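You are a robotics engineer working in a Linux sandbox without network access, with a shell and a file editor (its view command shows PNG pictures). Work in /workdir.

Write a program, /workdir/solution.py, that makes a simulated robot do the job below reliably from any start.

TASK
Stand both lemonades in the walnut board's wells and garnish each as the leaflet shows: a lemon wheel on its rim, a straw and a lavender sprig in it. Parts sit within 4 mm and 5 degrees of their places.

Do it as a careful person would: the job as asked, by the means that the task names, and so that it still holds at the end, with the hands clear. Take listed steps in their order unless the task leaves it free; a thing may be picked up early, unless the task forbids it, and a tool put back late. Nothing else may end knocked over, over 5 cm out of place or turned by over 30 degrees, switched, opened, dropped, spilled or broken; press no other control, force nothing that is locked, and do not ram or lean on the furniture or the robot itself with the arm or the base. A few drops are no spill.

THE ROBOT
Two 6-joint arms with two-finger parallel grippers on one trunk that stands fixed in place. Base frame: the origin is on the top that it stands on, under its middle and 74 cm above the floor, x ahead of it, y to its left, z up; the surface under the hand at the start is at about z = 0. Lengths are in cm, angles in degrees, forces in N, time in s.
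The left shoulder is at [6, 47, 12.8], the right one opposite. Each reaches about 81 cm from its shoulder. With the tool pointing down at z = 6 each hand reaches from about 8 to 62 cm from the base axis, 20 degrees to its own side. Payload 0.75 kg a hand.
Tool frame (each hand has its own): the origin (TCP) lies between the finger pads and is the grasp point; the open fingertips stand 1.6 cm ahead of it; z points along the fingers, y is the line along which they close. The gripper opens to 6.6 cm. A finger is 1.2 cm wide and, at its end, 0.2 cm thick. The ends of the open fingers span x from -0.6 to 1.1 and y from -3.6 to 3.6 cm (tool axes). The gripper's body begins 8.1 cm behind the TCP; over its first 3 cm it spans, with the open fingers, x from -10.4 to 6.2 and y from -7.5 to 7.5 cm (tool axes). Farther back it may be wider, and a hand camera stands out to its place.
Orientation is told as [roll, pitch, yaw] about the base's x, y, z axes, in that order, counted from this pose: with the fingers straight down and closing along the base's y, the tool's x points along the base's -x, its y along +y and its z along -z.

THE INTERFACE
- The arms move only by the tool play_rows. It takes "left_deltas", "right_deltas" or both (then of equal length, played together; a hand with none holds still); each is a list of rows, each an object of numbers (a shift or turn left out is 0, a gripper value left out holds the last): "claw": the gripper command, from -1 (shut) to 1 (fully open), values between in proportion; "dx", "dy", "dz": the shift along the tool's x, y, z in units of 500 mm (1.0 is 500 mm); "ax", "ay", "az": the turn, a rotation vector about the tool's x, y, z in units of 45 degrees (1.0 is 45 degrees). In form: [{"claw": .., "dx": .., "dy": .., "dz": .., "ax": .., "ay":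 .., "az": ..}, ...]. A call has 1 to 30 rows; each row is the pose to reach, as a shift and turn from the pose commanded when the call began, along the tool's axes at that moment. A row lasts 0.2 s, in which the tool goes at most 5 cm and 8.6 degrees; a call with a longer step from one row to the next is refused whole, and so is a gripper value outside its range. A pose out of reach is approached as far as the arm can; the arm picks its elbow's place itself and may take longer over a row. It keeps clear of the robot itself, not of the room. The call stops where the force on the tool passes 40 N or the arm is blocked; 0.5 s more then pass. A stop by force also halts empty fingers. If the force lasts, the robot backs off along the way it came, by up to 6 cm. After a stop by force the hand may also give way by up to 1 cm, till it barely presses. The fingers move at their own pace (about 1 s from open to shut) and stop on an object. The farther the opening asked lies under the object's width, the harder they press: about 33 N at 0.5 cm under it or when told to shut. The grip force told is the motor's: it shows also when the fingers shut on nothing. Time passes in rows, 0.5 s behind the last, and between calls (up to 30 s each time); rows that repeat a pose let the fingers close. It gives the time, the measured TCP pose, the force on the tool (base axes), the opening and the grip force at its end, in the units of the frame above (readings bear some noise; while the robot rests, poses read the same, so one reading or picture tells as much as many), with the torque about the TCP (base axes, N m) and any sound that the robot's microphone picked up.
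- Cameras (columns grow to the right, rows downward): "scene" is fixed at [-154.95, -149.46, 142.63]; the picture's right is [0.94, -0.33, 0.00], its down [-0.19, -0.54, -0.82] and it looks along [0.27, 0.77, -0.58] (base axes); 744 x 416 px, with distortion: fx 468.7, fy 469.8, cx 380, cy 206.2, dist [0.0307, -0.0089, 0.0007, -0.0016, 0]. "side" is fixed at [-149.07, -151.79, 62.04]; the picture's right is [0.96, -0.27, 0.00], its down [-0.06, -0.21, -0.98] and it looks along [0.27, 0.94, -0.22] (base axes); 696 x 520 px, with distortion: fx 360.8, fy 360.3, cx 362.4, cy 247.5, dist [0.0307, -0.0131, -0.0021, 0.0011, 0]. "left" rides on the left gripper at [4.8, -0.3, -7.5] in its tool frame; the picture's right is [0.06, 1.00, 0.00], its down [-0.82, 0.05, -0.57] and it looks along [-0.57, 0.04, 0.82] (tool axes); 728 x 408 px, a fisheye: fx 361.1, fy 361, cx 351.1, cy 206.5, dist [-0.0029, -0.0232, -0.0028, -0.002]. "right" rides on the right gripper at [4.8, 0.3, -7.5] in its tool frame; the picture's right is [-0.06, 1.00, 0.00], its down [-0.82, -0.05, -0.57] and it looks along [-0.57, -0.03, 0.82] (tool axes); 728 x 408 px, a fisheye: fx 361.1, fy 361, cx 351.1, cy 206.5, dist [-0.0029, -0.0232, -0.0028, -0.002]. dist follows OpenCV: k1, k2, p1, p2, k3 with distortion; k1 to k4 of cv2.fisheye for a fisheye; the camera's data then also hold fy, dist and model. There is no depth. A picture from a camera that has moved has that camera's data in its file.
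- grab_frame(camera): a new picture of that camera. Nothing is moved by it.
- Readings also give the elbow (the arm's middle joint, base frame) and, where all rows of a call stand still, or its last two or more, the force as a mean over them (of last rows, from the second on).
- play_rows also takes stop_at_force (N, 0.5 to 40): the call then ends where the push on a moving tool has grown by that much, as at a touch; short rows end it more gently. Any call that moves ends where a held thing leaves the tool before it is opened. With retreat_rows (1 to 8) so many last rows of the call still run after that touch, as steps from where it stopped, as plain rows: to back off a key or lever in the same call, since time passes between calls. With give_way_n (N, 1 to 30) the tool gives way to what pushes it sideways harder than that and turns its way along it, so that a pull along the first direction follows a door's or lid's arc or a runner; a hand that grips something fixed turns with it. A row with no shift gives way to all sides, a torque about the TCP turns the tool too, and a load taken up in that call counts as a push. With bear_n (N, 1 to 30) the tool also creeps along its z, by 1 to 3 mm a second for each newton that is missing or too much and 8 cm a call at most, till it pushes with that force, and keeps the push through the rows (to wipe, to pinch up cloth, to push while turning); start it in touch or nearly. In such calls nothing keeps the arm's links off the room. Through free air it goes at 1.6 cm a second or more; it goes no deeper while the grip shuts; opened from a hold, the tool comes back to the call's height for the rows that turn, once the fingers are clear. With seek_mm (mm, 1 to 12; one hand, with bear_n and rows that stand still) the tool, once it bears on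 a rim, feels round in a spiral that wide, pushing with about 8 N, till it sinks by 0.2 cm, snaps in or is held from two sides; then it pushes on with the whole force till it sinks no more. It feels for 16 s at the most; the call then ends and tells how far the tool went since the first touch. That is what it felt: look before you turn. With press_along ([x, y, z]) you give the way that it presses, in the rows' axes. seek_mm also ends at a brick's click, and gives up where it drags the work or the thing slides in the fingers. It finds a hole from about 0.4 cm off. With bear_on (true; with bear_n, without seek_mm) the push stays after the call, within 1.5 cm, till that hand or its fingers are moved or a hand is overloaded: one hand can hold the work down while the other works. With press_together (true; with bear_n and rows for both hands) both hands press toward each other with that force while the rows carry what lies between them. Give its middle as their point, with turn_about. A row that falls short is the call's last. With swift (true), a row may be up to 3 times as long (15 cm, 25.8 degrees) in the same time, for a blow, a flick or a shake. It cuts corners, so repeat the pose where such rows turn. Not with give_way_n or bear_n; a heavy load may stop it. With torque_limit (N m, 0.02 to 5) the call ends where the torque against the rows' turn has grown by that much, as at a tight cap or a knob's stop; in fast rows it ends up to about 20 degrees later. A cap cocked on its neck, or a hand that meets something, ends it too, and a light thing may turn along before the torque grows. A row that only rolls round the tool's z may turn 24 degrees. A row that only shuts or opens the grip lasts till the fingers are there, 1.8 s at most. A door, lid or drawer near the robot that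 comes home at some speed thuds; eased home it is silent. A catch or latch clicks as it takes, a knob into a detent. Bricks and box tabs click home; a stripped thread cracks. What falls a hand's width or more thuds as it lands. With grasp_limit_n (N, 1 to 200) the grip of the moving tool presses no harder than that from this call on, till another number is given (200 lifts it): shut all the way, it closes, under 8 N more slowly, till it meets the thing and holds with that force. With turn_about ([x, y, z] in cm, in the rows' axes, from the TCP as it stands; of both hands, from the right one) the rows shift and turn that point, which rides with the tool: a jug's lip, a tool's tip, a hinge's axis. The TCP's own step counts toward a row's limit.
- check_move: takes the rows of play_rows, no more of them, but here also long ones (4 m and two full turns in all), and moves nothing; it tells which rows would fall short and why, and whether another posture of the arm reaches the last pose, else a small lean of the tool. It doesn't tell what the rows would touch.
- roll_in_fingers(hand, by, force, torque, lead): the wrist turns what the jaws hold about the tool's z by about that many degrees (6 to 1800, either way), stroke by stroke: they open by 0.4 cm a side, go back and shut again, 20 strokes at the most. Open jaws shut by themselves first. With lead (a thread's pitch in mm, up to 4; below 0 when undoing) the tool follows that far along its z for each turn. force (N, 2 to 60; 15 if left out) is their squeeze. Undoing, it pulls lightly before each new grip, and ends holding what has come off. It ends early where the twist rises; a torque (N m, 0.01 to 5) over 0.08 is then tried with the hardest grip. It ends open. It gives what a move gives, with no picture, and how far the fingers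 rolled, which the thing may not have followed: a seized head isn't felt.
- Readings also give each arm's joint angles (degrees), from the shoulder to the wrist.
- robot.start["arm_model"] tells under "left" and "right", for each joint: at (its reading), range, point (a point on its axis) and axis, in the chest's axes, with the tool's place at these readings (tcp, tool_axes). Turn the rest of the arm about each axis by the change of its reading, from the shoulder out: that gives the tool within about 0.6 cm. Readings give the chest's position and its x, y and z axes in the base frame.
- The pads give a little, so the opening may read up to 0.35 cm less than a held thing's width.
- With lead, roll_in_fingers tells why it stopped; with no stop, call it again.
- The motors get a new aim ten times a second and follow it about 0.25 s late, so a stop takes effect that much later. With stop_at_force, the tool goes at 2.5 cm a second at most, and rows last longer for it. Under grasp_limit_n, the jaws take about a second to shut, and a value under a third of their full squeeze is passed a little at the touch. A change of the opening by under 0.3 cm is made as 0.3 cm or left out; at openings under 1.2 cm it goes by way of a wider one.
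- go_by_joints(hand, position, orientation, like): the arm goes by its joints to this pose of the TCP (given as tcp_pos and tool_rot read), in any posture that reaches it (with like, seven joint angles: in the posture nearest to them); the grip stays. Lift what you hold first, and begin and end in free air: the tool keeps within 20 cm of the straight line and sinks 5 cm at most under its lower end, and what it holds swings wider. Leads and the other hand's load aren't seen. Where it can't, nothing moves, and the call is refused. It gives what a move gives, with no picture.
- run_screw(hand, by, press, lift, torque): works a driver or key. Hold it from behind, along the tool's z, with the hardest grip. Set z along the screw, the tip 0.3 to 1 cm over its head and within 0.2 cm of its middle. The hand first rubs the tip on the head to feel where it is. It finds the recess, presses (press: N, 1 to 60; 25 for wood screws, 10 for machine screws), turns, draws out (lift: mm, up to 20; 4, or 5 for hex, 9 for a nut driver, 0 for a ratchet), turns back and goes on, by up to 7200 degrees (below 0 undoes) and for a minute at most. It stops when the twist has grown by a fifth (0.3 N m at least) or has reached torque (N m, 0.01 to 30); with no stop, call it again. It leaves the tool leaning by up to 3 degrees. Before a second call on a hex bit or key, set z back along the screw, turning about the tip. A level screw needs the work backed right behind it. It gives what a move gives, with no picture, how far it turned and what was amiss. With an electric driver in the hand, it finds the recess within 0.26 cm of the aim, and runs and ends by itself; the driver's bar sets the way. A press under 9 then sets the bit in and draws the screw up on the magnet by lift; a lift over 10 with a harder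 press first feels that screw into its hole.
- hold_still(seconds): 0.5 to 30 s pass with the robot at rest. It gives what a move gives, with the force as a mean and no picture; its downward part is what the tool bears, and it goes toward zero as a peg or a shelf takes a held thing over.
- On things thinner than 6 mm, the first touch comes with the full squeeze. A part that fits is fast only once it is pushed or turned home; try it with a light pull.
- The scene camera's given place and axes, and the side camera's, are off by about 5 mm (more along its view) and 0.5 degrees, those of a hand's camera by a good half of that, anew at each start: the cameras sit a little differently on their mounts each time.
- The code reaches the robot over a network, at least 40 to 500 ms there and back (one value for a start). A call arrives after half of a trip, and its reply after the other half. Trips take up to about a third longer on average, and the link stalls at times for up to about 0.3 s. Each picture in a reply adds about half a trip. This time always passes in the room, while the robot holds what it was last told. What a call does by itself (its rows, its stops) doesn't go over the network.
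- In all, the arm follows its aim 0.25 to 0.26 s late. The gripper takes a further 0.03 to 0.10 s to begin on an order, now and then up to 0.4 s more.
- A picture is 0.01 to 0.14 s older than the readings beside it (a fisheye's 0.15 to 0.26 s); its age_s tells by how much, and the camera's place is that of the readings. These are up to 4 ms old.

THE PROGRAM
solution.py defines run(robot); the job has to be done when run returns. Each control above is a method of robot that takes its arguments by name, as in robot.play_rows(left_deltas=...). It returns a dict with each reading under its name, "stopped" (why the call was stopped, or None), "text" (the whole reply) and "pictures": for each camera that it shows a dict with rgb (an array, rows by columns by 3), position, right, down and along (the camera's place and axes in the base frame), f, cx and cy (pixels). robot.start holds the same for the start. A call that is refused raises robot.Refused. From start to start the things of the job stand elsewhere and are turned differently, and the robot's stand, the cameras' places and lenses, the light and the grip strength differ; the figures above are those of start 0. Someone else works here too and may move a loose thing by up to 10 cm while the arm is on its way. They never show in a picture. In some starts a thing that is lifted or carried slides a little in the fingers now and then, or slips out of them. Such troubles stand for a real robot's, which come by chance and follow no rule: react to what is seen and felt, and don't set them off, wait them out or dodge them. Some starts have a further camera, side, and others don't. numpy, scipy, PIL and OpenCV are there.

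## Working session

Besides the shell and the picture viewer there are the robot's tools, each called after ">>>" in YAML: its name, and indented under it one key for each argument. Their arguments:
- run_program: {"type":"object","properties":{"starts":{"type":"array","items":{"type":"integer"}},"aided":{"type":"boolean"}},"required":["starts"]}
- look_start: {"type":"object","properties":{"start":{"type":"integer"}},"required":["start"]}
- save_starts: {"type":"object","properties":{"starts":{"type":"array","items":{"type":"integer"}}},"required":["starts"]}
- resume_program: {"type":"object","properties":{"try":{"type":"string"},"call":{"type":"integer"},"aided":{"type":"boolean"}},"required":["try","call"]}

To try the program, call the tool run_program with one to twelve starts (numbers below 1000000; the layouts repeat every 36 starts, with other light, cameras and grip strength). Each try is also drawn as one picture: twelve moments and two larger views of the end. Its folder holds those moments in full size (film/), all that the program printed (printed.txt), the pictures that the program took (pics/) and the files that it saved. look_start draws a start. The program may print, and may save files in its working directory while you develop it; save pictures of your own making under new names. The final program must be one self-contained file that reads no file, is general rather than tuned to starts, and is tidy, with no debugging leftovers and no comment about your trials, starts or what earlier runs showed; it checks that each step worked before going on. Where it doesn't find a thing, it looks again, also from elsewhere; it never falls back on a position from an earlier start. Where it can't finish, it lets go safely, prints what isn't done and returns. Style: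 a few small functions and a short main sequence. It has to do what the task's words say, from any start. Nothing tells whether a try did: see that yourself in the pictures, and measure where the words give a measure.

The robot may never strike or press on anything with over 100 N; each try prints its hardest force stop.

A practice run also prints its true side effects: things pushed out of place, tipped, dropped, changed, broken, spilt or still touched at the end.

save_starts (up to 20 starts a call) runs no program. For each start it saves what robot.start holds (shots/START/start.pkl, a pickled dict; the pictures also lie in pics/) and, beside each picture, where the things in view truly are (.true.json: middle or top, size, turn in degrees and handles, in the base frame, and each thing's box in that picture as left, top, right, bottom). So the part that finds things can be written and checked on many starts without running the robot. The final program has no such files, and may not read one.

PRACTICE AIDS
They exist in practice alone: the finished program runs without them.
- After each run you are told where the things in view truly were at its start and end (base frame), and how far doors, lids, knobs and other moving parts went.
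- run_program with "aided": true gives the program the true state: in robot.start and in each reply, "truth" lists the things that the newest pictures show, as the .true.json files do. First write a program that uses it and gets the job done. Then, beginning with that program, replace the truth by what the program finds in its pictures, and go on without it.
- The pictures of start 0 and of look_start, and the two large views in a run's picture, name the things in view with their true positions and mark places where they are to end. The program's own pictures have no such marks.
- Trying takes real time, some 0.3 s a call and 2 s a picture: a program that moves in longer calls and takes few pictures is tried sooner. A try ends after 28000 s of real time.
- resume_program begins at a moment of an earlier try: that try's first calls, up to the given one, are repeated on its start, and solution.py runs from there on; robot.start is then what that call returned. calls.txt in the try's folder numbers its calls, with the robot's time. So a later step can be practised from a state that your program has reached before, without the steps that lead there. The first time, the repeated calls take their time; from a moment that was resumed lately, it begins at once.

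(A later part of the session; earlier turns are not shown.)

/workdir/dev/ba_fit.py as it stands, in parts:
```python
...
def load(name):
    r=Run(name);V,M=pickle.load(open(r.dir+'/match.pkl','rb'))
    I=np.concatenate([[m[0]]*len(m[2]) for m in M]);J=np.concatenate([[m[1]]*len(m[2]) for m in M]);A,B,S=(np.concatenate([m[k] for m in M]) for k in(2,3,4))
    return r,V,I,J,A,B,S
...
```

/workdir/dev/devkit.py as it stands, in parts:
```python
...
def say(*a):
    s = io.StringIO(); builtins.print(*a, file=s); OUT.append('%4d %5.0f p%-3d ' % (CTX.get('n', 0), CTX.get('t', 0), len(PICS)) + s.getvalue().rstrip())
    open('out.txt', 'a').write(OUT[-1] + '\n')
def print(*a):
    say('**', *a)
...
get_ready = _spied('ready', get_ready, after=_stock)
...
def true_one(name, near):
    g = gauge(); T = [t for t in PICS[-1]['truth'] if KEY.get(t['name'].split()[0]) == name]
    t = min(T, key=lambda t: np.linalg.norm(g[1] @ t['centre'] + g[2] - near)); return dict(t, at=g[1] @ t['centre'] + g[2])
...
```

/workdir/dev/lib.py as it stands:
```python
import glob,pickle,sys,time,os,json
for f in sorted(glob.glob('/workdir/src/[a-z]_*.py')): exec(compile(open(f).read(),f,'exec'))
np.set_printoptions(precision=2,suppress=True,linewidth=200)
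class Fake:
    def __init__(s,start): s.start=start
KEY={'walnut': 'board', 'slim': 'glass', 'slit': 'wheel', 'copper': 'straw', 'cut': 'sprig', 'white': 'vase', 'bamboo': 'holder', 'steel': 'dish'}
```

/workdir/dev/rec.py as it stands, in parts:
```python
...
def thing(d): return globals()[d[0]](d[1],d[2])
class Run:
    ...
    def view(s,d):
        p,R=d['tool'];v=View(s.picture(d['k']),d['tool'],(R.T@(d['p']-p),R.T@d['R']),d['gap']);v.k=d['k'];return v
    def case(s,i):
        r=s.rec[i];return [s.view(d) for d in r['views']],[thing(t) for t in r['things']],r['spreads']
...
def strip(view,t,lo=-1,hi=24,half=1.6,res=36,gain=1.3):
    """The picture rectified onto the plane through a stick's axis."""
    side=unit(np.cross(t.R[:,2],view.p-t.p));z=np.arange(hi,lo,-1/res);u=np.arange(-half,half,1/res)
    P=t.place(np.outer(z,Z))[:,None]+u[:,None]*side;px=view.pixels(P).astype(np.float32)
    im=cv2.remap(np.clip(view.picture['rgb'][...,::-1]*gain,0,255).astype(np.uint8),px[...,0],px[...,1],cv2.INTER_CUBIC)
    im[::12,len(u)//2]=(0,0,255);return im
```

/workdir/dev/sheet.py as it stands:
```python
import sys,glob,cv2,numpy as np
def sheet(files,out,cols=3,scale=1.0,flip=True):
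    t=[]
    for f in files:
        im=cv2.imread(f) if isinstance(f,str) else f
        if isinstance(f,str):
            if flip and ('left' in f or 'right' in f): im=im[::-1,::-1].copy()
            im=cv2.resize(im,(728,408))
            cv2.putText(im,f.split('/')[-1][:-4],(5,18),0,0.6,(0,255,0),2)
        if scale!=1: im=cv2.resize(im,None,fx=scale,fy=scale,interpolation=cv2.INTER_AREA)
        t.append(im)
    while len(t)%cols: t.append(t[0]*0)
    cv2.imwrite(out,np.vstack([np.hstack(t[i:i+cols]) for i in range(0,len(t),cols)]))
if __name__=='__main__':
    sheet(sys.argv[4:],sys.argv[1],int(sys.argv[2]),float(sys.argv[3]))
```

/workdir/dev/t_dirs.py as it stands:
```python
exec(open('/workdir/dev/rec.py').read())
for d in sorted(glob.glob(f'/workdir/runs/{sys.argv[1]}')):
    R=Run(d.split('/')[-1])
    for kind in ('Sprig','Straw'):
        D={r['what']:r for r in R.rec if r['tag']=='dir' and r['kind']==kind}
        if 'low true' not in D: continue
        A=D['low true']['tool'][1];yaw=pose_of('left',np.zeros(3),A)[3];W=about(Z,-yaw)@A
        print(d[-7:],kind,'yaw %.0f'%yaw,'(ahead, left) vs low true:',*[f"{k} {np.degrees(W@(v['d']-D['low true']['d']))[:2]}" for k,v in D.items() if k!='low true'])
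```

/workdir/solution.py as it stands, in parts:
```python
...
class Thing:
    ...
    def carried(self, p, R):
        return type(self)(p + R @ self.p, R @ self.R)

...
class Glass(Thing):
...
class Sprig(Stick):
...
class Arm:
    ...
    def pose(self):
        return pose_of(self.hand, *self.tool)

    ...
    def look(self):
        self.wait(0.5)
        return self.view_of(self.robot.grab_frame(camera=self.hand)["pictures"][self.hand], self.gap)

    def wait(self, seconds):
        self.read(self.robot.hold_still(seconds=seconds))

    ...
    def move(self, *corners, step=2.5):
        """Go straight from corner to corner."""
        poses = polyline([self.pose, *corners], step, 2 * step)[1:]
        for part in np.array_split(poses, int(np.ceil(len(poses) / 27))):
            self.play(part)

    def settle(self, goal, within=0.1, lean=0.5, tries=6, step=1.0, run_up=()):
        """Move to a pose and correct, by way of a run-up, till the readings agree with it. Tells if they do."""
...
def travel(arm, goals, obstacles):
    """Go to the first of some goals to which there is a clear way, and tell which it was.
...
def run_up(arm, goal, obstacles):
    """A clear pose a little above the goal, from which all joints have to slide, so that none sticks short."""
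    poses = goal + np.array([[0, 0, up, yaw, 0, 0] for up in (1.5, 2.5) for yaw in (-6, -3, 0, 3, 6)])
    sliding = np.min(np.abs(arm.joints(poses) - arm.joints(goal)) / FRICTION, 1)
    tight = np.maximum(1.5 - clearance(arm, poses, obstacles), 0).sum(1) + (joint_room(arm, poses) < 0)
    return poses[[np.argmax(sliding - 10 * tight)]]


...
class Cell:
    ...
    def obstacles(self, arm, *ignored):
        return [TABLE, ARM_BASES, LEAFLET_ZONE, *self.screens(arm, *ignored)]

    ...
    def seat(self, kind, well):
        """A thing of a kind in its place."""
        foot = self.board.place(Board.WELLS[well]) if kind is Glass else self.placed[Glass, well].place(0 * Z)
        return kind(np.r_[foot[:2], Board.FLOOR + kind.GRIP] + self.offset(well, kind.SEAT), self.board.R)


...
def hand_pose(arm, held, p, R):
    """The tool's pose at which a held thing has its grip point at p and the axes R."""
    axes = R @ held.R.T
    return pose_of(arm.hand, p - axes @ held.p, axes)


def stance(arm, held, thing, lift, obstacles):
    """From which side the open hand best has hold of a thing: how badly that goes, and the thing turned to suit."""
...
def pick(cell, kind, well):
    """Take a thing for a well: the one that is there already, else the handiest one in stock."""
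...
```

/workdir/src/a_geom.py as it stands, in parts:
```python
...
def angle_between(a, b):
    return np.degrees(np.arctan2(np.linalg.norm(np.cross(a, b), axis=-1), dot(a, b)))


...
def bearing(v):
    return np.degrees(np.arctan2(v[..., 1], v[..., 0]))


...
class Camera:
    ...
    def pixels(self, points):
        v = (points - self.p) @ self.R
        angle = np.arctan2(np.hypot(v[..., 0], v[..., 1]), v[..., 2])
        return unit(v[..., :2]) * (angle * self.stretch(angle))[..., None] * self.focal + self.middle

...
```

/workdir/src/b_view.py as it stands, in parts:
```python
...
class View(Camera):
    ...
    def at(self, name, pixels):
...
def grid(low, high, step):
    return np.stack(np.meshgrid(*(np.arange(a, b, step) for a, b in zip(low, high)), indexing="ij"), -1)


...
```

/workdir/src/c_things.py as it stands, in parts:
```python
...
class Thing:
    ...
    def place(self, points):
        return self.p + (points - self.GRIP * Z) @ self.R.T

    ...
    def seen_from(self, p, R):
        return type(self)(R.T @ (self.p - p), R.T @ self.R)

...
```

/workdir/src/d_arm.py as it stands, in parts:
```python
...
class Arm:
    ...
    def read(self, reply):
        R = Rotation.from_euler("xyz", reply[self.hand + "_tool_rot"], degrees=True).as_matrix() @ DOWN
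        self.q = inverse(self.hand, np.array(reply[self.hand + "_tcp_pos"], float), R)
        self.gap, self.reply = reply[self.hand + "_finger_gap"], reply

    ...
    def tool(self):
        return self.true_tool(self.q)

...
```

View /tmp/a.png

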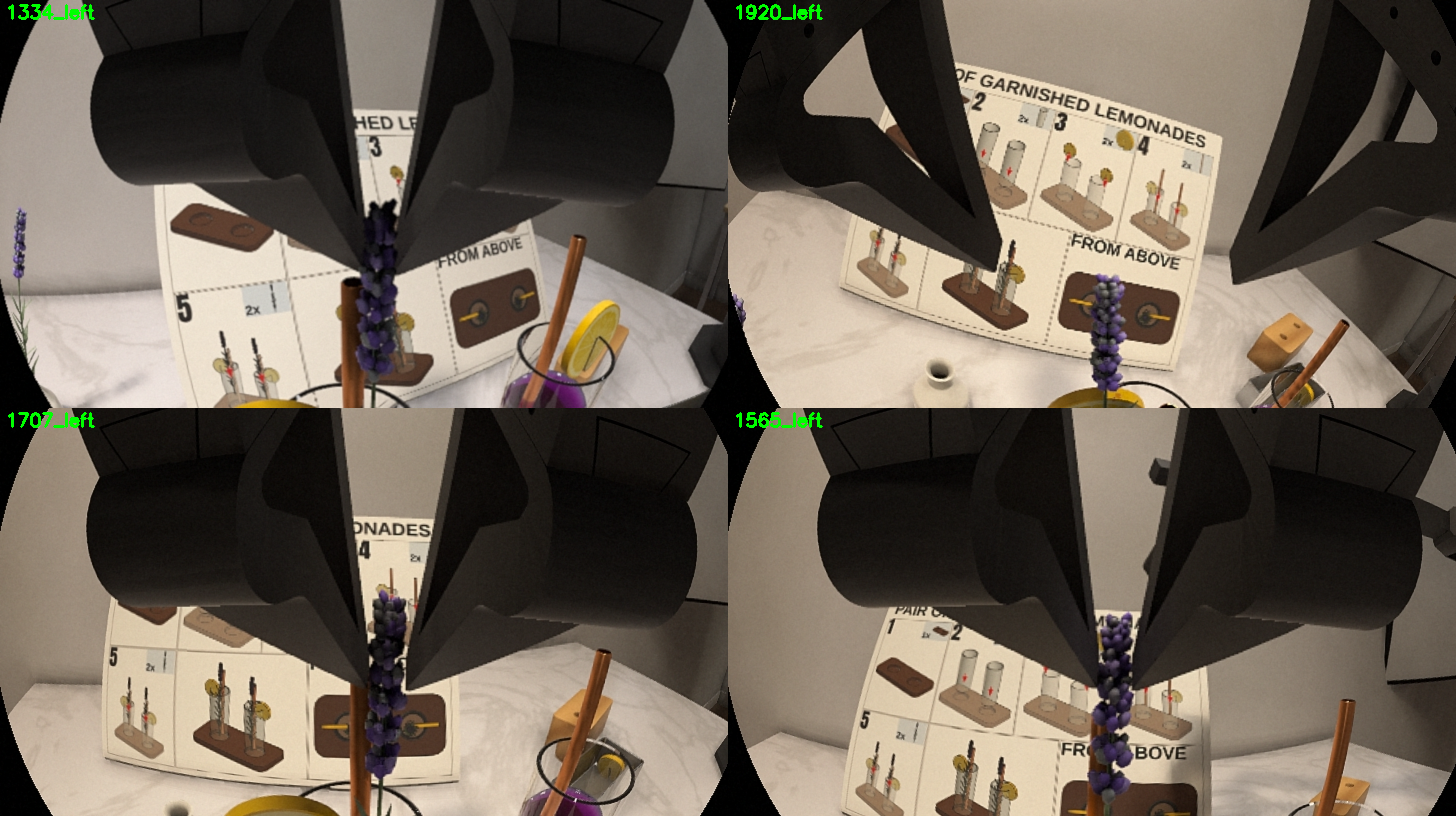

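```bash
cd /workdir; cat > /tmp/low.py <<'E'
exec(open('/workdir/dev/rec.py').read())
ims=[]
for n in ['025_start0','025_start2','025_start4','025_start8','024_start3']:
    R=Run(n)
    for i,r in enumerate(R.rec):
        if 'other_axes' in r and r['things'][0][0]=='Sprig':
            views,things,sp=R.case(i)
            t=thing(r['out'][0])
            for v in views[:4]:
                ims.append(strip(v,t,half=1.0,res=36,gain=1.5))
                print(n,i,'dist %.0f'%np.linalg.norm(v.p-t.place(14*Z)),'el %.0f'%(90-angle_between(v.p-t.place(14*Z),Z)),'az %.0f'%bearing(v.p-t.p))
cv2.imwrite('/tmp/b.png',np.hstack(ims))
E
python3 /tmp/low.py
```

```text
025_start0 21 dist 19 el 25 az -75
025_start0 21 dist 19 el 12 az -161
025_start0 21 dist 21 el 7 az -30
025_start0 21 dist 17 el 11 az -116
025_start2 22 dist 19 el 8 az -96
025_start2 22 dist 17 el 12 az -6
025_start2 22 dist 16 el 14 az 28
025_start2 22 dist 16 el 7 az -50
025_start8 21 dist 15 el 21 az -141
025_start8 21 dist 19 el 34 az -64
025_start8 21 dist 16 el 8 az -180
025_start8 21 dist 16 el 14 az -113
024_start3 21 dist 17 el 14 az -113
024_start3 21 dist 18 el 30 az -28
024_start3 21 dist 17 el 16 az -149
024_start3 21 dist 18 el 16 az -81
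```

View /tmp/b.png

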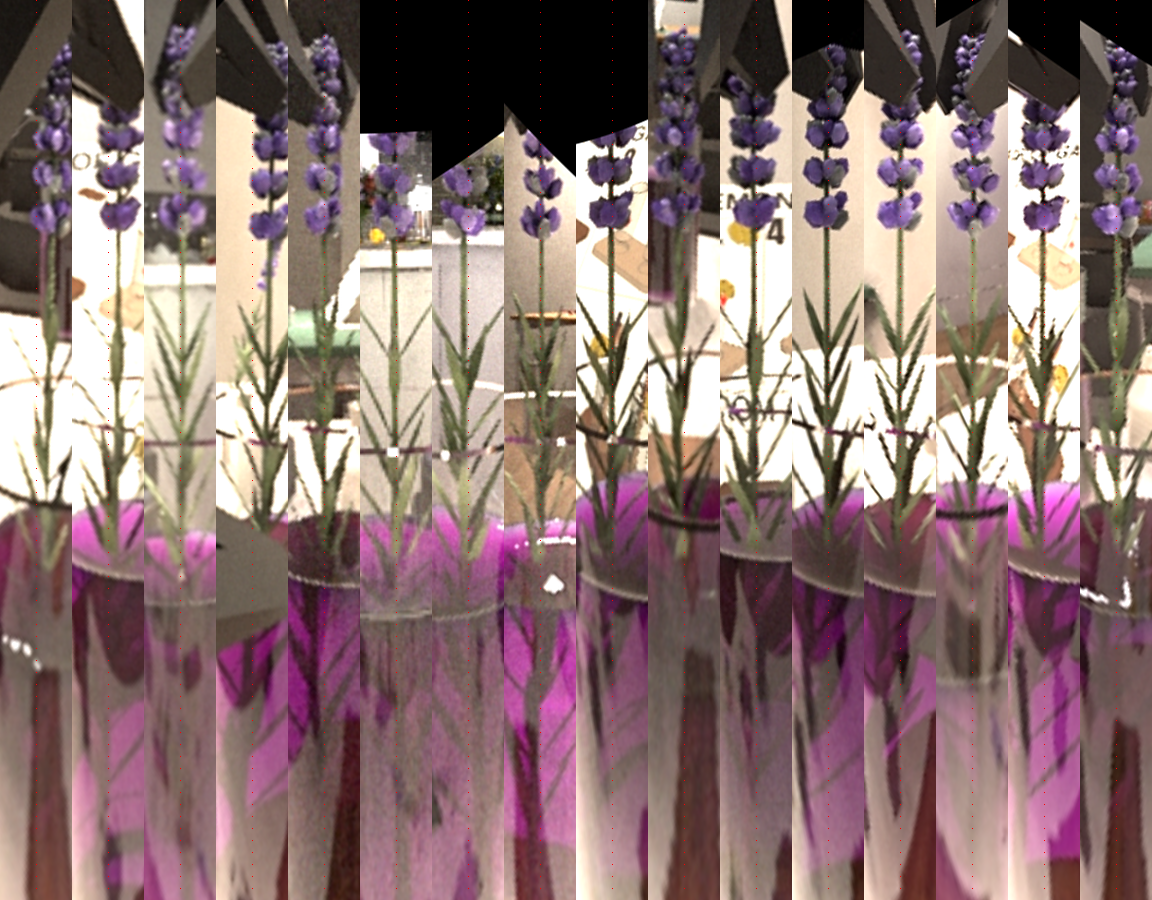

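```bash
cd /workdir; python3 dev/t_dirs.py '02[45]_*'; cat > /tmp/sl.py <<'E'
exec(open('/workdir/dev/rec.py').read())
def slides(held,a,b,hs):
    out=[]
    for height in hs:
        cells=grid((-0.9,-1.0),(0.9,1.0),0.005);P=[]
        points=held.place(height*Z)+cells[...,:1]*Y+cells[...,1:]*held.R[:,2]
        for v in (a,b):
            px=v.pixels(v.tool[0]+points@v.tool[1].T);P.append(v.at('yellow',px).astype(np.float32))
        m=cv2.matchTemplate(P[1],P[0][80:-80,80:-80],cv2.TM_CCOEFF_NORMED)
        out.append((np.array(np.unravel_index(np.argmax(m),m.shape))-80)/200)
    return np.array(out).ravel()
for n in ['025_start0','025_start2','025_start8','024_start3']:
    R=Run(n);print(n)
    first=None
    for i,r in enumerate(R.rec):
        if r['tag']=='compare' and r['things'][0][0]=='Sprig' and first is None:
            first=R.view(r['views'][-1]);held=thing(r['out'][0]).seen_from(*first.tool);d0=r['views'][-1]
        if r['tag']=='dir' and r['kind']=='Sprig' and 'true' in r['what']:
            for k in (r['k']-11,r['k']-6,r['k']-1):
                v=R.view(dict(d0,k=k));print(' ',r['what'],k,R.pics[k]['hand'],slides(held,first,v,(21.8,20,18.2)))
E
python3 /tmp/sl.py
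```

```text
_start3 Sprig yaw -63 (ahead, left) vs low true: hover seen [0.47 0.06] hover true [-0.38 -0.03] beside seen [0.06 0.06] beside true [0.11 0.01]
_start0 Sprig yaw -64 (ahead, left) vs low true: hover seen [-0.99  0.58] hover true [-1.06  0.13] beside seen [-0.14  0.3 ] beside true [-0.35 -0.07]
_start0 Straw yaw -8 (ahead, left) vs low true: hover seen [-0.13  0.26] hover true [-0.02  0.17] beside seen [0.33 0.03] beside true [-0.21  0.18]
_start2 Sprig yaw -67 (ahead, left) vs low true: hover seen [-0.05 -0.16] hover true [-0.   -0.03] beside seen [ 0.08 -0.04] beside true [0.05 0.01]
_start8 Sprig yaw -67 (ahead, left) vs low true: hover seen [-0.24 -0.16] hover true [-0.22  0.25] beside seen [-0.08  0.18] beside true [-0.07 -0.01]
_start8 Straw yaw 17 (ahead, left) vs low true: hover seen [-0.05  0.17] hover true [0.02 0.08] beside seen [0.12 0.2 ] beside true [0.02 0.02]
025_start0
  hover true 51 left [ 0.01  0.01  0.    0.    0.   -0.01]
  hover true 56 left [ 0.    0.   -0.01  0.    0.   -0.01]
  hover true 61 left [ 0.    0.   -0.01 -0.01  0.   -0.03]
  beside true 68 left [-0.01 -0.01  0.01 -0.01  0.01 -0.04]
  beside true 73 left [ 0.   -0.01  0.   -0.01  0.01 -0.04]
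  beside true 78 left [-0.01 -0.01  0.01 -0.01  0.01 -0.04]
  low true 84 left [ 0.01 -0.04  0.01 -0.05  0.   -0.07]
  low true 89 left [ 0.01 -0.03  0.01 -0.04  0.01 -0.07]
  low true 94 left [ 0.01 -0.03  0.01 -0.04  0.01 -0.08]
025_start2
  hover true 51 left [-0.01 -0.01  0.    0.    0.    0.  ]
  hover true 56 left [ 0.01  0.    0.01  0.   -0.01  0.  ]
  hover true 61 left [ 0.    0.    0.01  0.   -0.01  0.  ]
  beside true 68 left [ 0.01 -0.01  0.    0.01 -0.01  0.01]
  beside true 73 left [ 0.01  0.    0.01  0.01 -0.01  0.01]
  beside true 78 left [ 0.01  0.    0.    0.01 -0.01  0.01]
  low true 84 left [ 0.   -0.01 -0.01 -0.01  0.   -0.01]
  low true 89 left [ 0.01 -0.01 -0.01 -0.02 -0.01 -0.02]
  low true 94 left [ 0.01  0.01 -0.01 -0.01 -0.01 -0.01]
025_start8
  hover true 49 left [0. 0. 0. 0. 0. 0.]
  hover true 54 left [ 0.   -0.01  0.   -0.01  0.    0.  ]
  hover true 59 left [ 0.01 -0.12  0.01 -0.12  0.01 -0.12]
  beside true 66 left [ 0.   -0.12  0.   -0.11  0.01 -0.12]
  beside true 71 left [ 0.   -0.12  0.   -0.11  0.01 -0.12]
  beside true 76 left [ 0.   -0.12 -0.01 -0.11  0.01 -0.12]
  low true 82 left [ 0.   -0.15  0.01 -0.15  0.01 -0.17]
  low true 87 left [ 0.   -0.2   0.01 -0.19  0.   -0.2 ]
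  low true 92 left [ 0.   -0.15  0.01 -0.15  0.01 -0.17]
024_start3
  hover true 49 left [ 0.   -0.01  0.   -0.01 -0.01  0.  ]
  hover true 54 left [ 0.01 -0.03  0.   -0.02 -0.01 -0.01]
  hover true 59 left [ 0.   -0.1  -0.01 -0.1  -0.01 -0.09]
  beside true 66 left [ 0.   -0.1  -0.01 -0.1   0.   -0.12]
  beside true 71 left [ 0.   -0.1   0.   -0.1   0.01 -0.12]
  beside true 76 left [ 0.   -0.1   0.   -0.1   0.   -0.12]
  low true 82 left [ 0.   -0.37  0.01 -0.39  0.   -0.4 ]
  low true 87 left [ 0.01 -0.39  0.01 -0.4  -0.01 -0.4 ]
  low true 92 left [ 0.01 -0.4   0.01 -0.4  -0.01 -0.4 ]
```

```bash
cd /workdir; for s in 0 2; do echo == $s; grep -E '!!|\*\*' runs/021_start$s/out.txt | cut -c1-170 | head -40; tail -3 runs/021_start$s/printed.txt | cut -c1-200; done; python3 - <<'E'
import pickle
d=pickle.load(open('/workdir/runs/021_start0/rec.pkl','rb'))
ks=set()
for p in d['pics']:
    for t in p['truth'] or []:
        if 'sprig' in t['name']: ks|=set((t['name'],)+tuple(t.keys()))
print(ks)
E
head -5 runs/021_start0/calls.txt | cut -c1-200
```

```text
== 0
 292   700 p72  ** the lemon wheel did not go into its place
 950  2306 p235 !! play_rows {'right hand out of reach, approached as far as the arm can': "row 11 (row 11: the arm would meet the robot's body; short by 0.7 cm and 3.0 d
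1170  2836 p294 !! play_rows {'right hand out of reach, approached as far as the arm can': "row 26 (row 26: the arm would meet the robot's body; short by 2.4 cm and 1.0 d
1334  3225 p336 ** the lavender sprig has slid in the fingers
1382  3350 p347 !! play_rows {'left hand out of reach, approached as far as the arm can': "row 15 (row 15: the arm would meet the robot's body; short by 1.7 cm and 0.0 de
1569  3821 p393 ** Not done: the right lavender sprig is not seen in its place.
1569  3821 p393 ** Not done: the left lavender sprig is not seen in its place.
1334 the lavender sprig has slid in the fingers
1569 Not done: the right lavender sprig is not seen in its place.
1569 Not done: the left lavender sprig is not seen in its place.
== 2
 126   321 p32  ** the glass is not clearly seen at its place
 643  1270 p152 !! play_rows {'right hand out of reach, approached as far as the arm can': "row 16 (row 16: the arm would meet the robot's body; short by 2.3 cm and 5.0 d
 719  1424 p172 !! play_rows {'right hand out of reach, approached as far as the arm can': "row 20 (row 20: the arm would meet the robot's body; short by 1.0 cm and 4.0 d
 786  1566 p189 !! play_rows {'right hand out of reach, approached as far as the arm can': "row 8 (row 8: the arm would meet the robot's body; short by 0.3 cm and 1.0 deg
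 827  1676 p194 ** the lavender sprig has slid in the fingers
 850  1715 p201 !! play_rows {'right hand out of reach, approached as far as the arm can': "row 13 (row 13: the arm would meet the robot's body; short by 0.7 cm and 3.0 d
1118  2302 p265 !! play_rows {'right hand out of reach, approached as far as the arm can': "row 4 (row 4: the arm would meet the robot's body; short by 2.4 cm and 6.0 deg
126 the glass is not clearly seen at its place
827 the lavender sprig has slid in the fingers
{'name', 'tilt', 'centre', 'foot_top_z', 'yaw', 'cut lavender sprig', 'size'}
1 1.9 s play_rows
2 4.9 s play_rows
3 6.8 s play_rows
4 9.8 s play_rows
5 12.6 s play_rows
```

```bash
cd /workdir; for s in 0 1 2 3 4 5 7 8; do echo == $s; grep -E 'grip 0 left' runs/021_start$s/out.txt | awk '{print $1, $NF}' | tr '\n' ';'; echo; done; cat dev/lab1.py | head -60
```

```text
== 0
110 5.56;177 5.54;559 0.97;627 0.99;702 0.88;779 0.9;854 0.97;930 0.95;1001 0.9;1076 0.91;1145 0.85;1216 0.74;1291 0.92;1471 0.94;
== 1
106 5.54;311 5.51;
== 2
110 5.62;203 5.62;555 1.05;625 0.97;691 0.97;764 0.86;900 0.9;1054 0.9;
== 3
106 5.58;262 5.52;1015 0.96;1132 0.87;1206 0.87;1289 0.9;1366 0.96;1446 0.93;1519 0.87;1587 1.02;1658 0.84;1728 0.99;1844 0.93;
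== 4
107 5.51;179 5.51;651 0.96;707 0.86;836 0.91;1012 0.0;1071 0.96;1136 0.83;1230 0.94;1293 0.96;1354 0.91;1424 0.91;1552 0.99;
== 5

== 7
139 5.57;346 5.57;
== 8
109 5.51;186 5.51;1088 0.96;1204 0.93;1271 0.89;1344 0.96;1414 0.81;1487 0.89;


def lab(cell):
    arm, watcher = cell.arms['left'], cell.arms['right']
    for well in (1, 0):
        cell.park(watcher); pick(cell, arm, Sprig, well); kind = Sprig
        axes = stance(arm, arm.held, cell.seat(kind, well), 16.5, cell.obstacles(arm))[1].R
        pose_at = lambda stage: hand_pose(arm, arm.held, cell.seat(kind, well).p + cell.offset(well, stage), axes)
        travel(arm, [pose_at(kind.STAGES[0])], cell.obstacles(arm)); arm.settle(pose_at(kind.STAGES[0]))
        thing = arm.held.carried(*arm.tool); base = cell.placed[Glass, well]
        way = np.vstack([np.linspace(arm.pose, pose_at(0 * Z), 4), [backed(pose_at(0 * Z), 8)]]); off = [as_obstacle(*arm.balls(way, empty=True))]
        thing = compare(cell, well, look_twice(cell, watcher, [thing, base], off) + [arm.look()], [thing], LOOSE); arm.held = thing.seen_from(*arm.tool)
        arm.settle(pose_at((0, 0, 16.5))); arm.settle(pose_at((0, 0, 14.5)), .1, .2); thing = arm.held.carried(*arm.tool)
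        marks = np.vstack([thing.place(np.outer([0, 3, 15.5, 17.7], Z)), cell.placed[Straw, well].place(np.outer([11, 15, 20], Z)), base.place(base.MARKS[2:])])
        obstacles = cell.obstacles(watcher) + off
        poses, eyes, seen = vantages(watcher, marks, (15, 32), obstacles, cell.screens(watcher, base, cell.placed[Straw, well], cell.placed[Wheel, well]), 40000)
        ok = seen.all(1); poses, eyes = poses[ok], eyes[ok]; az = wrap(bearing(eyes - marks.mean(0)), -90); say('azimuths', np.percentile(az, [0, 5, 50, 95, 100]), len(az)); views = []
        for a in np.linspace(np.percentile(az, 1), np.percentile(az, 99), 10):
            try: travel_to_best(watcher, poses, -np.abs(az - a) - .3 * np.linalg.norm(eyes - marks.mean(0), axis=1) - .05 * effort(watcher.pose, poses), obstacles); views.append(watcher.look())
            except Trouble as e: say(e)
        views.append(arm.look())
        REC.append(dict(tag='round', views=[_vd(v) for v in views], things=[_td(t) for t in [thing, cell.board, *cell.placed.values()]], spreads=None, gauge=gauge(), held=_td(arm.held), well=well))
        d = scan(arm, 0)
        arm.held = Sprig(arm.held.p, swing(arm.held.R[:, 2], d) @ arm.held.R); arm.settle(pose_at((0, 0, 14.5)), .1, .2); arm.settle(pose_at((0, 0, 1)), .07, .2, step=.5)
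        d = scan(arm, 17)
        arm.held = Sprig(arm.held.p, swing(arm.held.R[:, 2], d) @ arm.held.R); arm.settle(pose_at((0, 0, .6)), .07, .2, step=.5); arm.look()
        t = true_one('Sprig', marks[0]); say(t); dz = 2.2 - t['foot_top_z'][0]; snap(cell)
        arm.settle(pose_at((0, 0, .6 + dz)), .07, .12, 20, .3); arm.look(); say(true_one('Sprig', marks[0]))
        thing = arm.held.carried(*arm.tool); arm.held = None; arm.grip(OPEN); arm.look(); say(true_one('Sprig', marks[0])); cell.placed[Sprig, well] = thing
        arm.move(backed(arm.pose, 8), step=0.8); arm.look(); say(true_one('Sprig', marks[0]))
```

```bash
cd /workdir; grep -c 'has slid' runs/021_start*/out.txt; awk '$1>=1270 && $1<=1345' runs/021_start0/out.txt | cut -c1-200; echo; awk '$1>=755 && $1<=835' runs/021_start2/out.txt | cut -c1-200; tail -8 runs/021_start2/out.txt | cut -c1-200
```

```text
runs/021_start0/out.txt:1
runs/021_start1/out.txt:0
runs/021_start2/out.txt:1
runs/021_start3/out.txt:1
runs/021_start4/out.txt:0
runs/021_start5/out.txt:0
runs/021_start7/out.txt:0
runs/021_start8/out.txt:0
1270  3073 p320   compare #136 Straw at [21.33  4.56 12.06] tilt 0.99 | err [0.24 0.02 0.06] true tilt 0 | q 85:94/83:96/64:96 70:131/38:97/73:136 47:112/26:108/45:124 37:55/35:65/34:79 0:63/0:70/0:70
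1270  3073 p320   misfit Straw [0.08 0.99]
1270  3073 p320   compare #137 Sprig at [19.25  6.83 13.22] tilt 11.99 | err [0.06 0.09 0.02] true tilt 12 | q 28:70/24:70/34:70 70:131/38:97/75:136 46:112/30:108/44:124 38:54/28:65/44:79 79:96/82:96/
1270  3073 p320   misfit Sprig [ 2.25 11.99]
1270  3073 p320 ADVANCE Sprig 0 {'Spr0': 0}
1270  3073 p320  PICK
1277  3092 p322   sight #138 Sprig at [19.38  6.64 13.39] tilt 12.24 | err [ 0.2  -0.1   0.19] true tilt 12 | q 50:68/25:70 sd 0.14 0.75
1280  3100 p323   sight #139 Sprig at [19.42  6.7  13.16] tilt 12.56 | err [ 0.23 -0.04 -0.04] true tilt 12 | q 20:31/52:69/27:70 sd 0.10 0.77
1281  3104 p323    settle 1 ok [ 0.05  0.02 -0.01] [ 0.26  0.37 -0.11] F [-0.5, 1.3, -0.3]
1283  3105 p324   sight #140 Sprig at [19.38  6.77 13.09] tilt 12.32 | err [ 0.19  0.03 -0.11] true tilt 12 | q 24:35/19:30/51:68/26:70 sd 0.10 0.76
1284  3108 p324    settle 1 ok [0.12 0.05 0.03] [-0.07 -0.12  0.3 ] F [-0.1, -1.8, 0.6]
1286  3109 p325   sight #141 Sprig at [19.38  6.8  13.05] tilt 11.91 | err [ 0.2   0.06 -0.15] true tilt 12 | q 24:36/22:35/20:30/49:68/27:70 sd 0.10 0.73
1290  3117 p325    settle 4 ok [ 0.01 -0.03  0.08] [-0.23  0.04 -0.03] F [0.1, -0.6, 0.8]
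1291  3122 p325   grip 0 left [ 18.6    9.33  23.92 -39.4   49.86  -9.71] F [-0.9, 0.0, -0.3] gap 0.92
1293  3131 p325 ADVANCE Straw 0 {}
1293  3131 p325  INSPECT
1301  3149 p328   compare #142 Straw at [21.13  4.59 12.13] tilt 0.56 | err [0.05 0.05 0.13] true tilt 0 | q 77:96/79:96/0:0 88:145/46:81/0:0 56:124/56:124/0:0 48:79/27:79/0:0 sd 0.05 0.24
1301  3149 p328   misfit Straw [0.13 0.56]
1301  3149 p328 ADVANCE Sprig 0 {}
1301  3149 p328  PLACE
1303  3156 p328    settle 1 ok [-0.   -0.15 -0.08] [-0.1   0.03 -0.22] F [-0.1, -2.9, 3.3]
1323  3197 p335   compare #143 Sprig at [17.35  3.15 30.41] tilt 0.95 | err [0.06 0.11 0.21] true tilt 1 | q 50:60/36:56/46:52/43:59/40:70/23:30 5:35/70:120/7:26/65:125/115:176/0:0 53:94/56:106/62:89/
1323  3197 p335   plumb #144 coarse [-0.24  0.92] fine [0.12 0.5 ] sd [0.13 0.1 ] q 55:100/70:100/54:100/71:100/58:100
1327  3205 p335    settle 4 ok [-0.06 -0.05 -0.07] [ 0.12  0.24 -0.04] F [0.4, -1.3, 0.4]
1329  3213 p335    settle 2 ok [0.06 0.07 0.01] [ 0.03 -0.14  0.1 ] F [0.3, 1.1, 0.4]
1330  3215 p335    settle 1 ok [-0.06  0.05  0.03] [ 0.04  0.04 -0.07] F [-0.9, -0.7, -0.5]
1332  3216 p336   sliding [ 0.01 -0.13 -0.01 -0.17] pics 328 335
1334  3225 p336 ** the lavender sprig has slid in the fingers
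1334  3225 p336 ADVANCE Straw 0 {}
1334  3225 p336  INSPECT
1342  3241 p339   compare #145 Straw at [21.18  4.6  11.34] tilt 0.14 | err [ 0.09  0.05 -0.66] true tilt 0 | q 57:85/58:78/0:0 54:103/36:87/0:0 67:124/51:124/0:0 45:79/34:65/0:0 sd 0.60 0.21
1342  3241 p339   misfit Straw [0.67 0.14]
1342  3241 p339 ADVANCE Straw 0 {'Str0': 0}
1342  3241 p339  PICK

 755  1498 p181   sight #73 Sprig at [17.4   4.05 12.77] tilt 14.88 | err [-0.33  0.02 -0.43] true tilt 14 | q 21:30/48:70/33:58 sd 0.09 0.91
 756  1501 p181    settle 1 ok [0.14 0.01 0.09] [0.07 0.22 0.37] F [-0.1, 0.0, 0.5]
 758  1502 p182   sight #74 Sprig at [17.59  3.95 13.01] tilt 14.77 | err [-0.14 -0.09 -0.19] true tilt 14 | q 24:33/22:33/49:70/33:57 sd 0.10 0.85
 759  1504 p182    settle 1 ok [ 0.05  0.   -0.08] [ 0.31  0.03 -0.13] F [-0.8, -0.3, -0.3]
 761  1505 p183   sight #75 Sprig at [17.59  3.92 12.9 ] tilt 14.83 | err [-0.14 -0.11 -0.3 ] true tilt 14 | q 23:32/24:34/22:33/48:70/31:58 sd 0.08 0.83
 763  1508 p183    settle 2 ok [-0.04 -0.04  0.02] [-0.25  0.13 -0.02] F [-0.2, -1.2, 1.5]
 764  1514 p183   grip 0 left [ 19.88   3.85  23.63 -27.9   34.24  -7.83] F [0.2, -0.7, 0.2] gap 0.86
 766  1521 p183 ADVANCE Straw 0 {}
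 766  1521 p183  INSPECT
 774  1537 p186   compare #76 Straw at [16.88  4.72 12.02] tilt 0.24 | err [-0.05  0.09  0.02] true tilt 0 | q 83:96/68:94/0:0 61:112/53:133/0:0 56:124/49:123/0:0 31:66/34:65/0:0 sd 0.04 0.21
 774  1537 p186   misfit Straw [0.25 0.24]
 774  1537 p186 ADVANCE Sprig 0 {}
 774  1537 p186  PLACE
 776  1545 p186    settle 1 ok [ 0.   -0.11  0.02] [-0.02 -0.16 -0.2 ] F [0.3, -2.9, 1.7]
 786  1566 p189 !! play_rows {'right hand out of reach, approached as far as the arm can': "row 8 (row 8: the arm would meet the robot's body; short by 0.3 cm and 1.0 degrees)"}
 797  1587 p193   compare #77 Sprig at [13.76  3.08 30.81] tilt 0.38 | err [0.13 0.07 0.51] true tilt 0 | q 35:49/52:70/30:70/53:63/44:58/19:29 29:68/16:78/87:145/38:100/18:43/0:0 58:86/62:111/53:124/
 797  1587 p193   plumb #78 coarse [-0.08 -0.37] fine [-0.3  -0.54] sd [0.12 0.11] q 61:100/66:100/51:100/78:100/67:100
 799  1591 p193    settle 2 ok [-0.03 -0.02 -0.03] [-0.07  0.12  0.1 ] F [-0.6, -1.4, 1.9]
 800  1597 p193    settle 1 ok [0.11 0.06 0.12] [-0.31 -0.02  0.12] F [-0.3, 2.4, -1.5]
 823  1666 p193    settle 23 ok [ 0.05  0.11 -0.05] [-0.09 -0.01  0.36] F [0.7, 1.7, 0.4]
 825  1668 p194   sliding [-0.02  0.33 -0.03  0.39] pics 186 193
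 827  1676 p194 ** the lavender sprig has slid in the fingers
 827  1676 p194 ADVANCE Straw 0 {}
 827  1676 p194  INSPECT
1108  2279 p262 ADVANCE Straw 1 {}
1108  2279 p262  INSPECT
1116  2295 p265   compare #109 Straw at [18.   -6.43 12.12] tilt 0.20 | err [ 0.12 -0.07  0.12] true tilt 0 | q 78:96/71:96/0:0 37:92/62:118/82:130 39:113/57:124/20:46 33:65/26:68/0:0 45:70/34:59/0:0 
1116  2295 p265   misfit Straw [0.19 0.2 ]
1116  2295 p265   compare #110 Sprig at [16.8  -6.51 13.51] tilt 1.49 | err [ 0.23 -0.04  0.01] true tilt 2 | q 49:70/35:59/0:0 38:92/63:118/82:130 41:114/55:124/22:46 34:65/26:67/0:0 74:96/70:96/0:0 
1116  2295 p265   misfit Sprig [0.24 1.49]
1118  2302 p265 !! play_rows {'right hand out of reach, approached as far as the arm can': "row 4 (row 4: the arm would meet the robot's body; short by 2.4 cm and 6.0 degrees)"}
1118  2302 p265 real 2467 s cpu 157
```

```bash
cd /workdir; python3 - <<'E'
import pickle
T={}
for s,e in zip([0,2,3,4,8,9,10,11],[('press',3,.15),('press',3,.7),('carry',3,0),('carry',6,0),('carry',10,0),('carry',16,0),('tip',3,0),('regrip',3,0)]):
    T[tuple(pickle.load(open(f'shots/{s}/start.pkl','rb'))['left_tcp_pos'])]=e
open('dev/lab3.py','w').write('''

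# lab: what breaks a sprig, and how it creeps in the fingers
EXP = %r
def slides(held, a, b, hs=(21.8, 18.2)):
    out = []
    for height in hs:
        cells = grid((-0.9, -1.0), (0.9, 1.0), 0.005); P = []
        points = held.place(height * Z) + cells[..., :1] * Y + cells[..., 1:] * held.R[:, 2]
        for v in (a, b):
            P.append(v.at('yellow', v.pixels(v.tool[0] + points @ v.tool[1].T)).astype(np.float32))
        m = cv2.matchTemplate(P[1], P[0][80:-80, 80:-80], cv2.TM_CCOEFF_NORMED)
        out.append((np.array(np.unravel_index(np.argmax(m), m.shape)) - 80) / 20)
    return np.array(out).ravel()
def work(cell):
    arm = cell.arms['left']; key = np.array(arm.reply['left_tcp_pos'])
    what, force, step = EXP[min(EXP, key=lambda k: np.abs(key - k).max())]; say('EXP', what, force, step)
    get_ready(cell); Sprig.FORCE = force
    cell.placed[Glass, 0] = Glass(cell.board.p + 12.3 * Z, np.eye(3)); seat = cell.seat(Sprig, 0); cell.placed.clear(); cell.seat = lambda k, w: seat
    if what == 'tip':
        Sprig.GRIP += 1.15; Sprig.GAPS = (.2, 1.4)
        for t in cell.stock:
            if type(t) is Sprig: t.p = t.p + 1.15 * t.R[:, 2]
    if what == 'regrip':
        grip = arm.grip
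        def again(gap, f=None):
            for _ in range(25 * (gap == 0)): grip(0, f); grip(arm.gap + .9)
            grip(gap, f)
        arm.grip = again
    pick(cell, Sprig, 0)
    axes = stance(arm, arm.held, seat, 16.5, cell.obstacles(arm))[1].R
    pose_at = lambda z: hand_pose(arm, arm.held, np.r_[seat.p[:2], 1.7 + z + Sprig.GRIP], axes)
    first = arm.look(); travel(arm, [pose_at(16)], cell.obstacles(arm))
    def note(tag):
        v = arm.look(); t = true_one('Sprig', arm.held.carried(*arm.tool).place(11 * Z)); say('SLIDE mm', tag, slides(arm.held, first, v), 'foot', t['foot_top_z'][0], 'F', arm.reply['left_ft_force'], arm.gap); return t['foot_top_z'][0]
    note('carried')
    if what == 'carry':
        for i in range(5):
            arm.settle(pose_at(3), .15, step=.6); note('down')
            arm.settle(pose_at(2), .001, .01, 4, .7, run_up(arm, pose_at(2), cell.obstacles(arm))); note('settled')
            arm.move(pose_at(16), step=1); note('up')
        arm.wait(30); note('waited')
    if what == 'press':
        arm.settle(pose_at(2), .1, step=.6); dz = note('low') - 3.7
        for depth in (-.3, 0, .15, .3, .5):
            arm.settle(pose_at(1 - dz), .1, step=.6); arm.move(pose_at(-dz - depth), step=step); note('depth %%.2f' %% depth); say('  z', arm.pose[2] - pose_at(-dz)[2])
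        arm.move(pose_at(5), step=.6); note('lifted')
    arm.held = None; cell.park = lambda arm: None
''' % T)
E
cat src/[a-z]_*.py dev/lab3.py dev/devkit.py > solution.py; python3 -m py_compile solution.py
```

```text
(no output)
```

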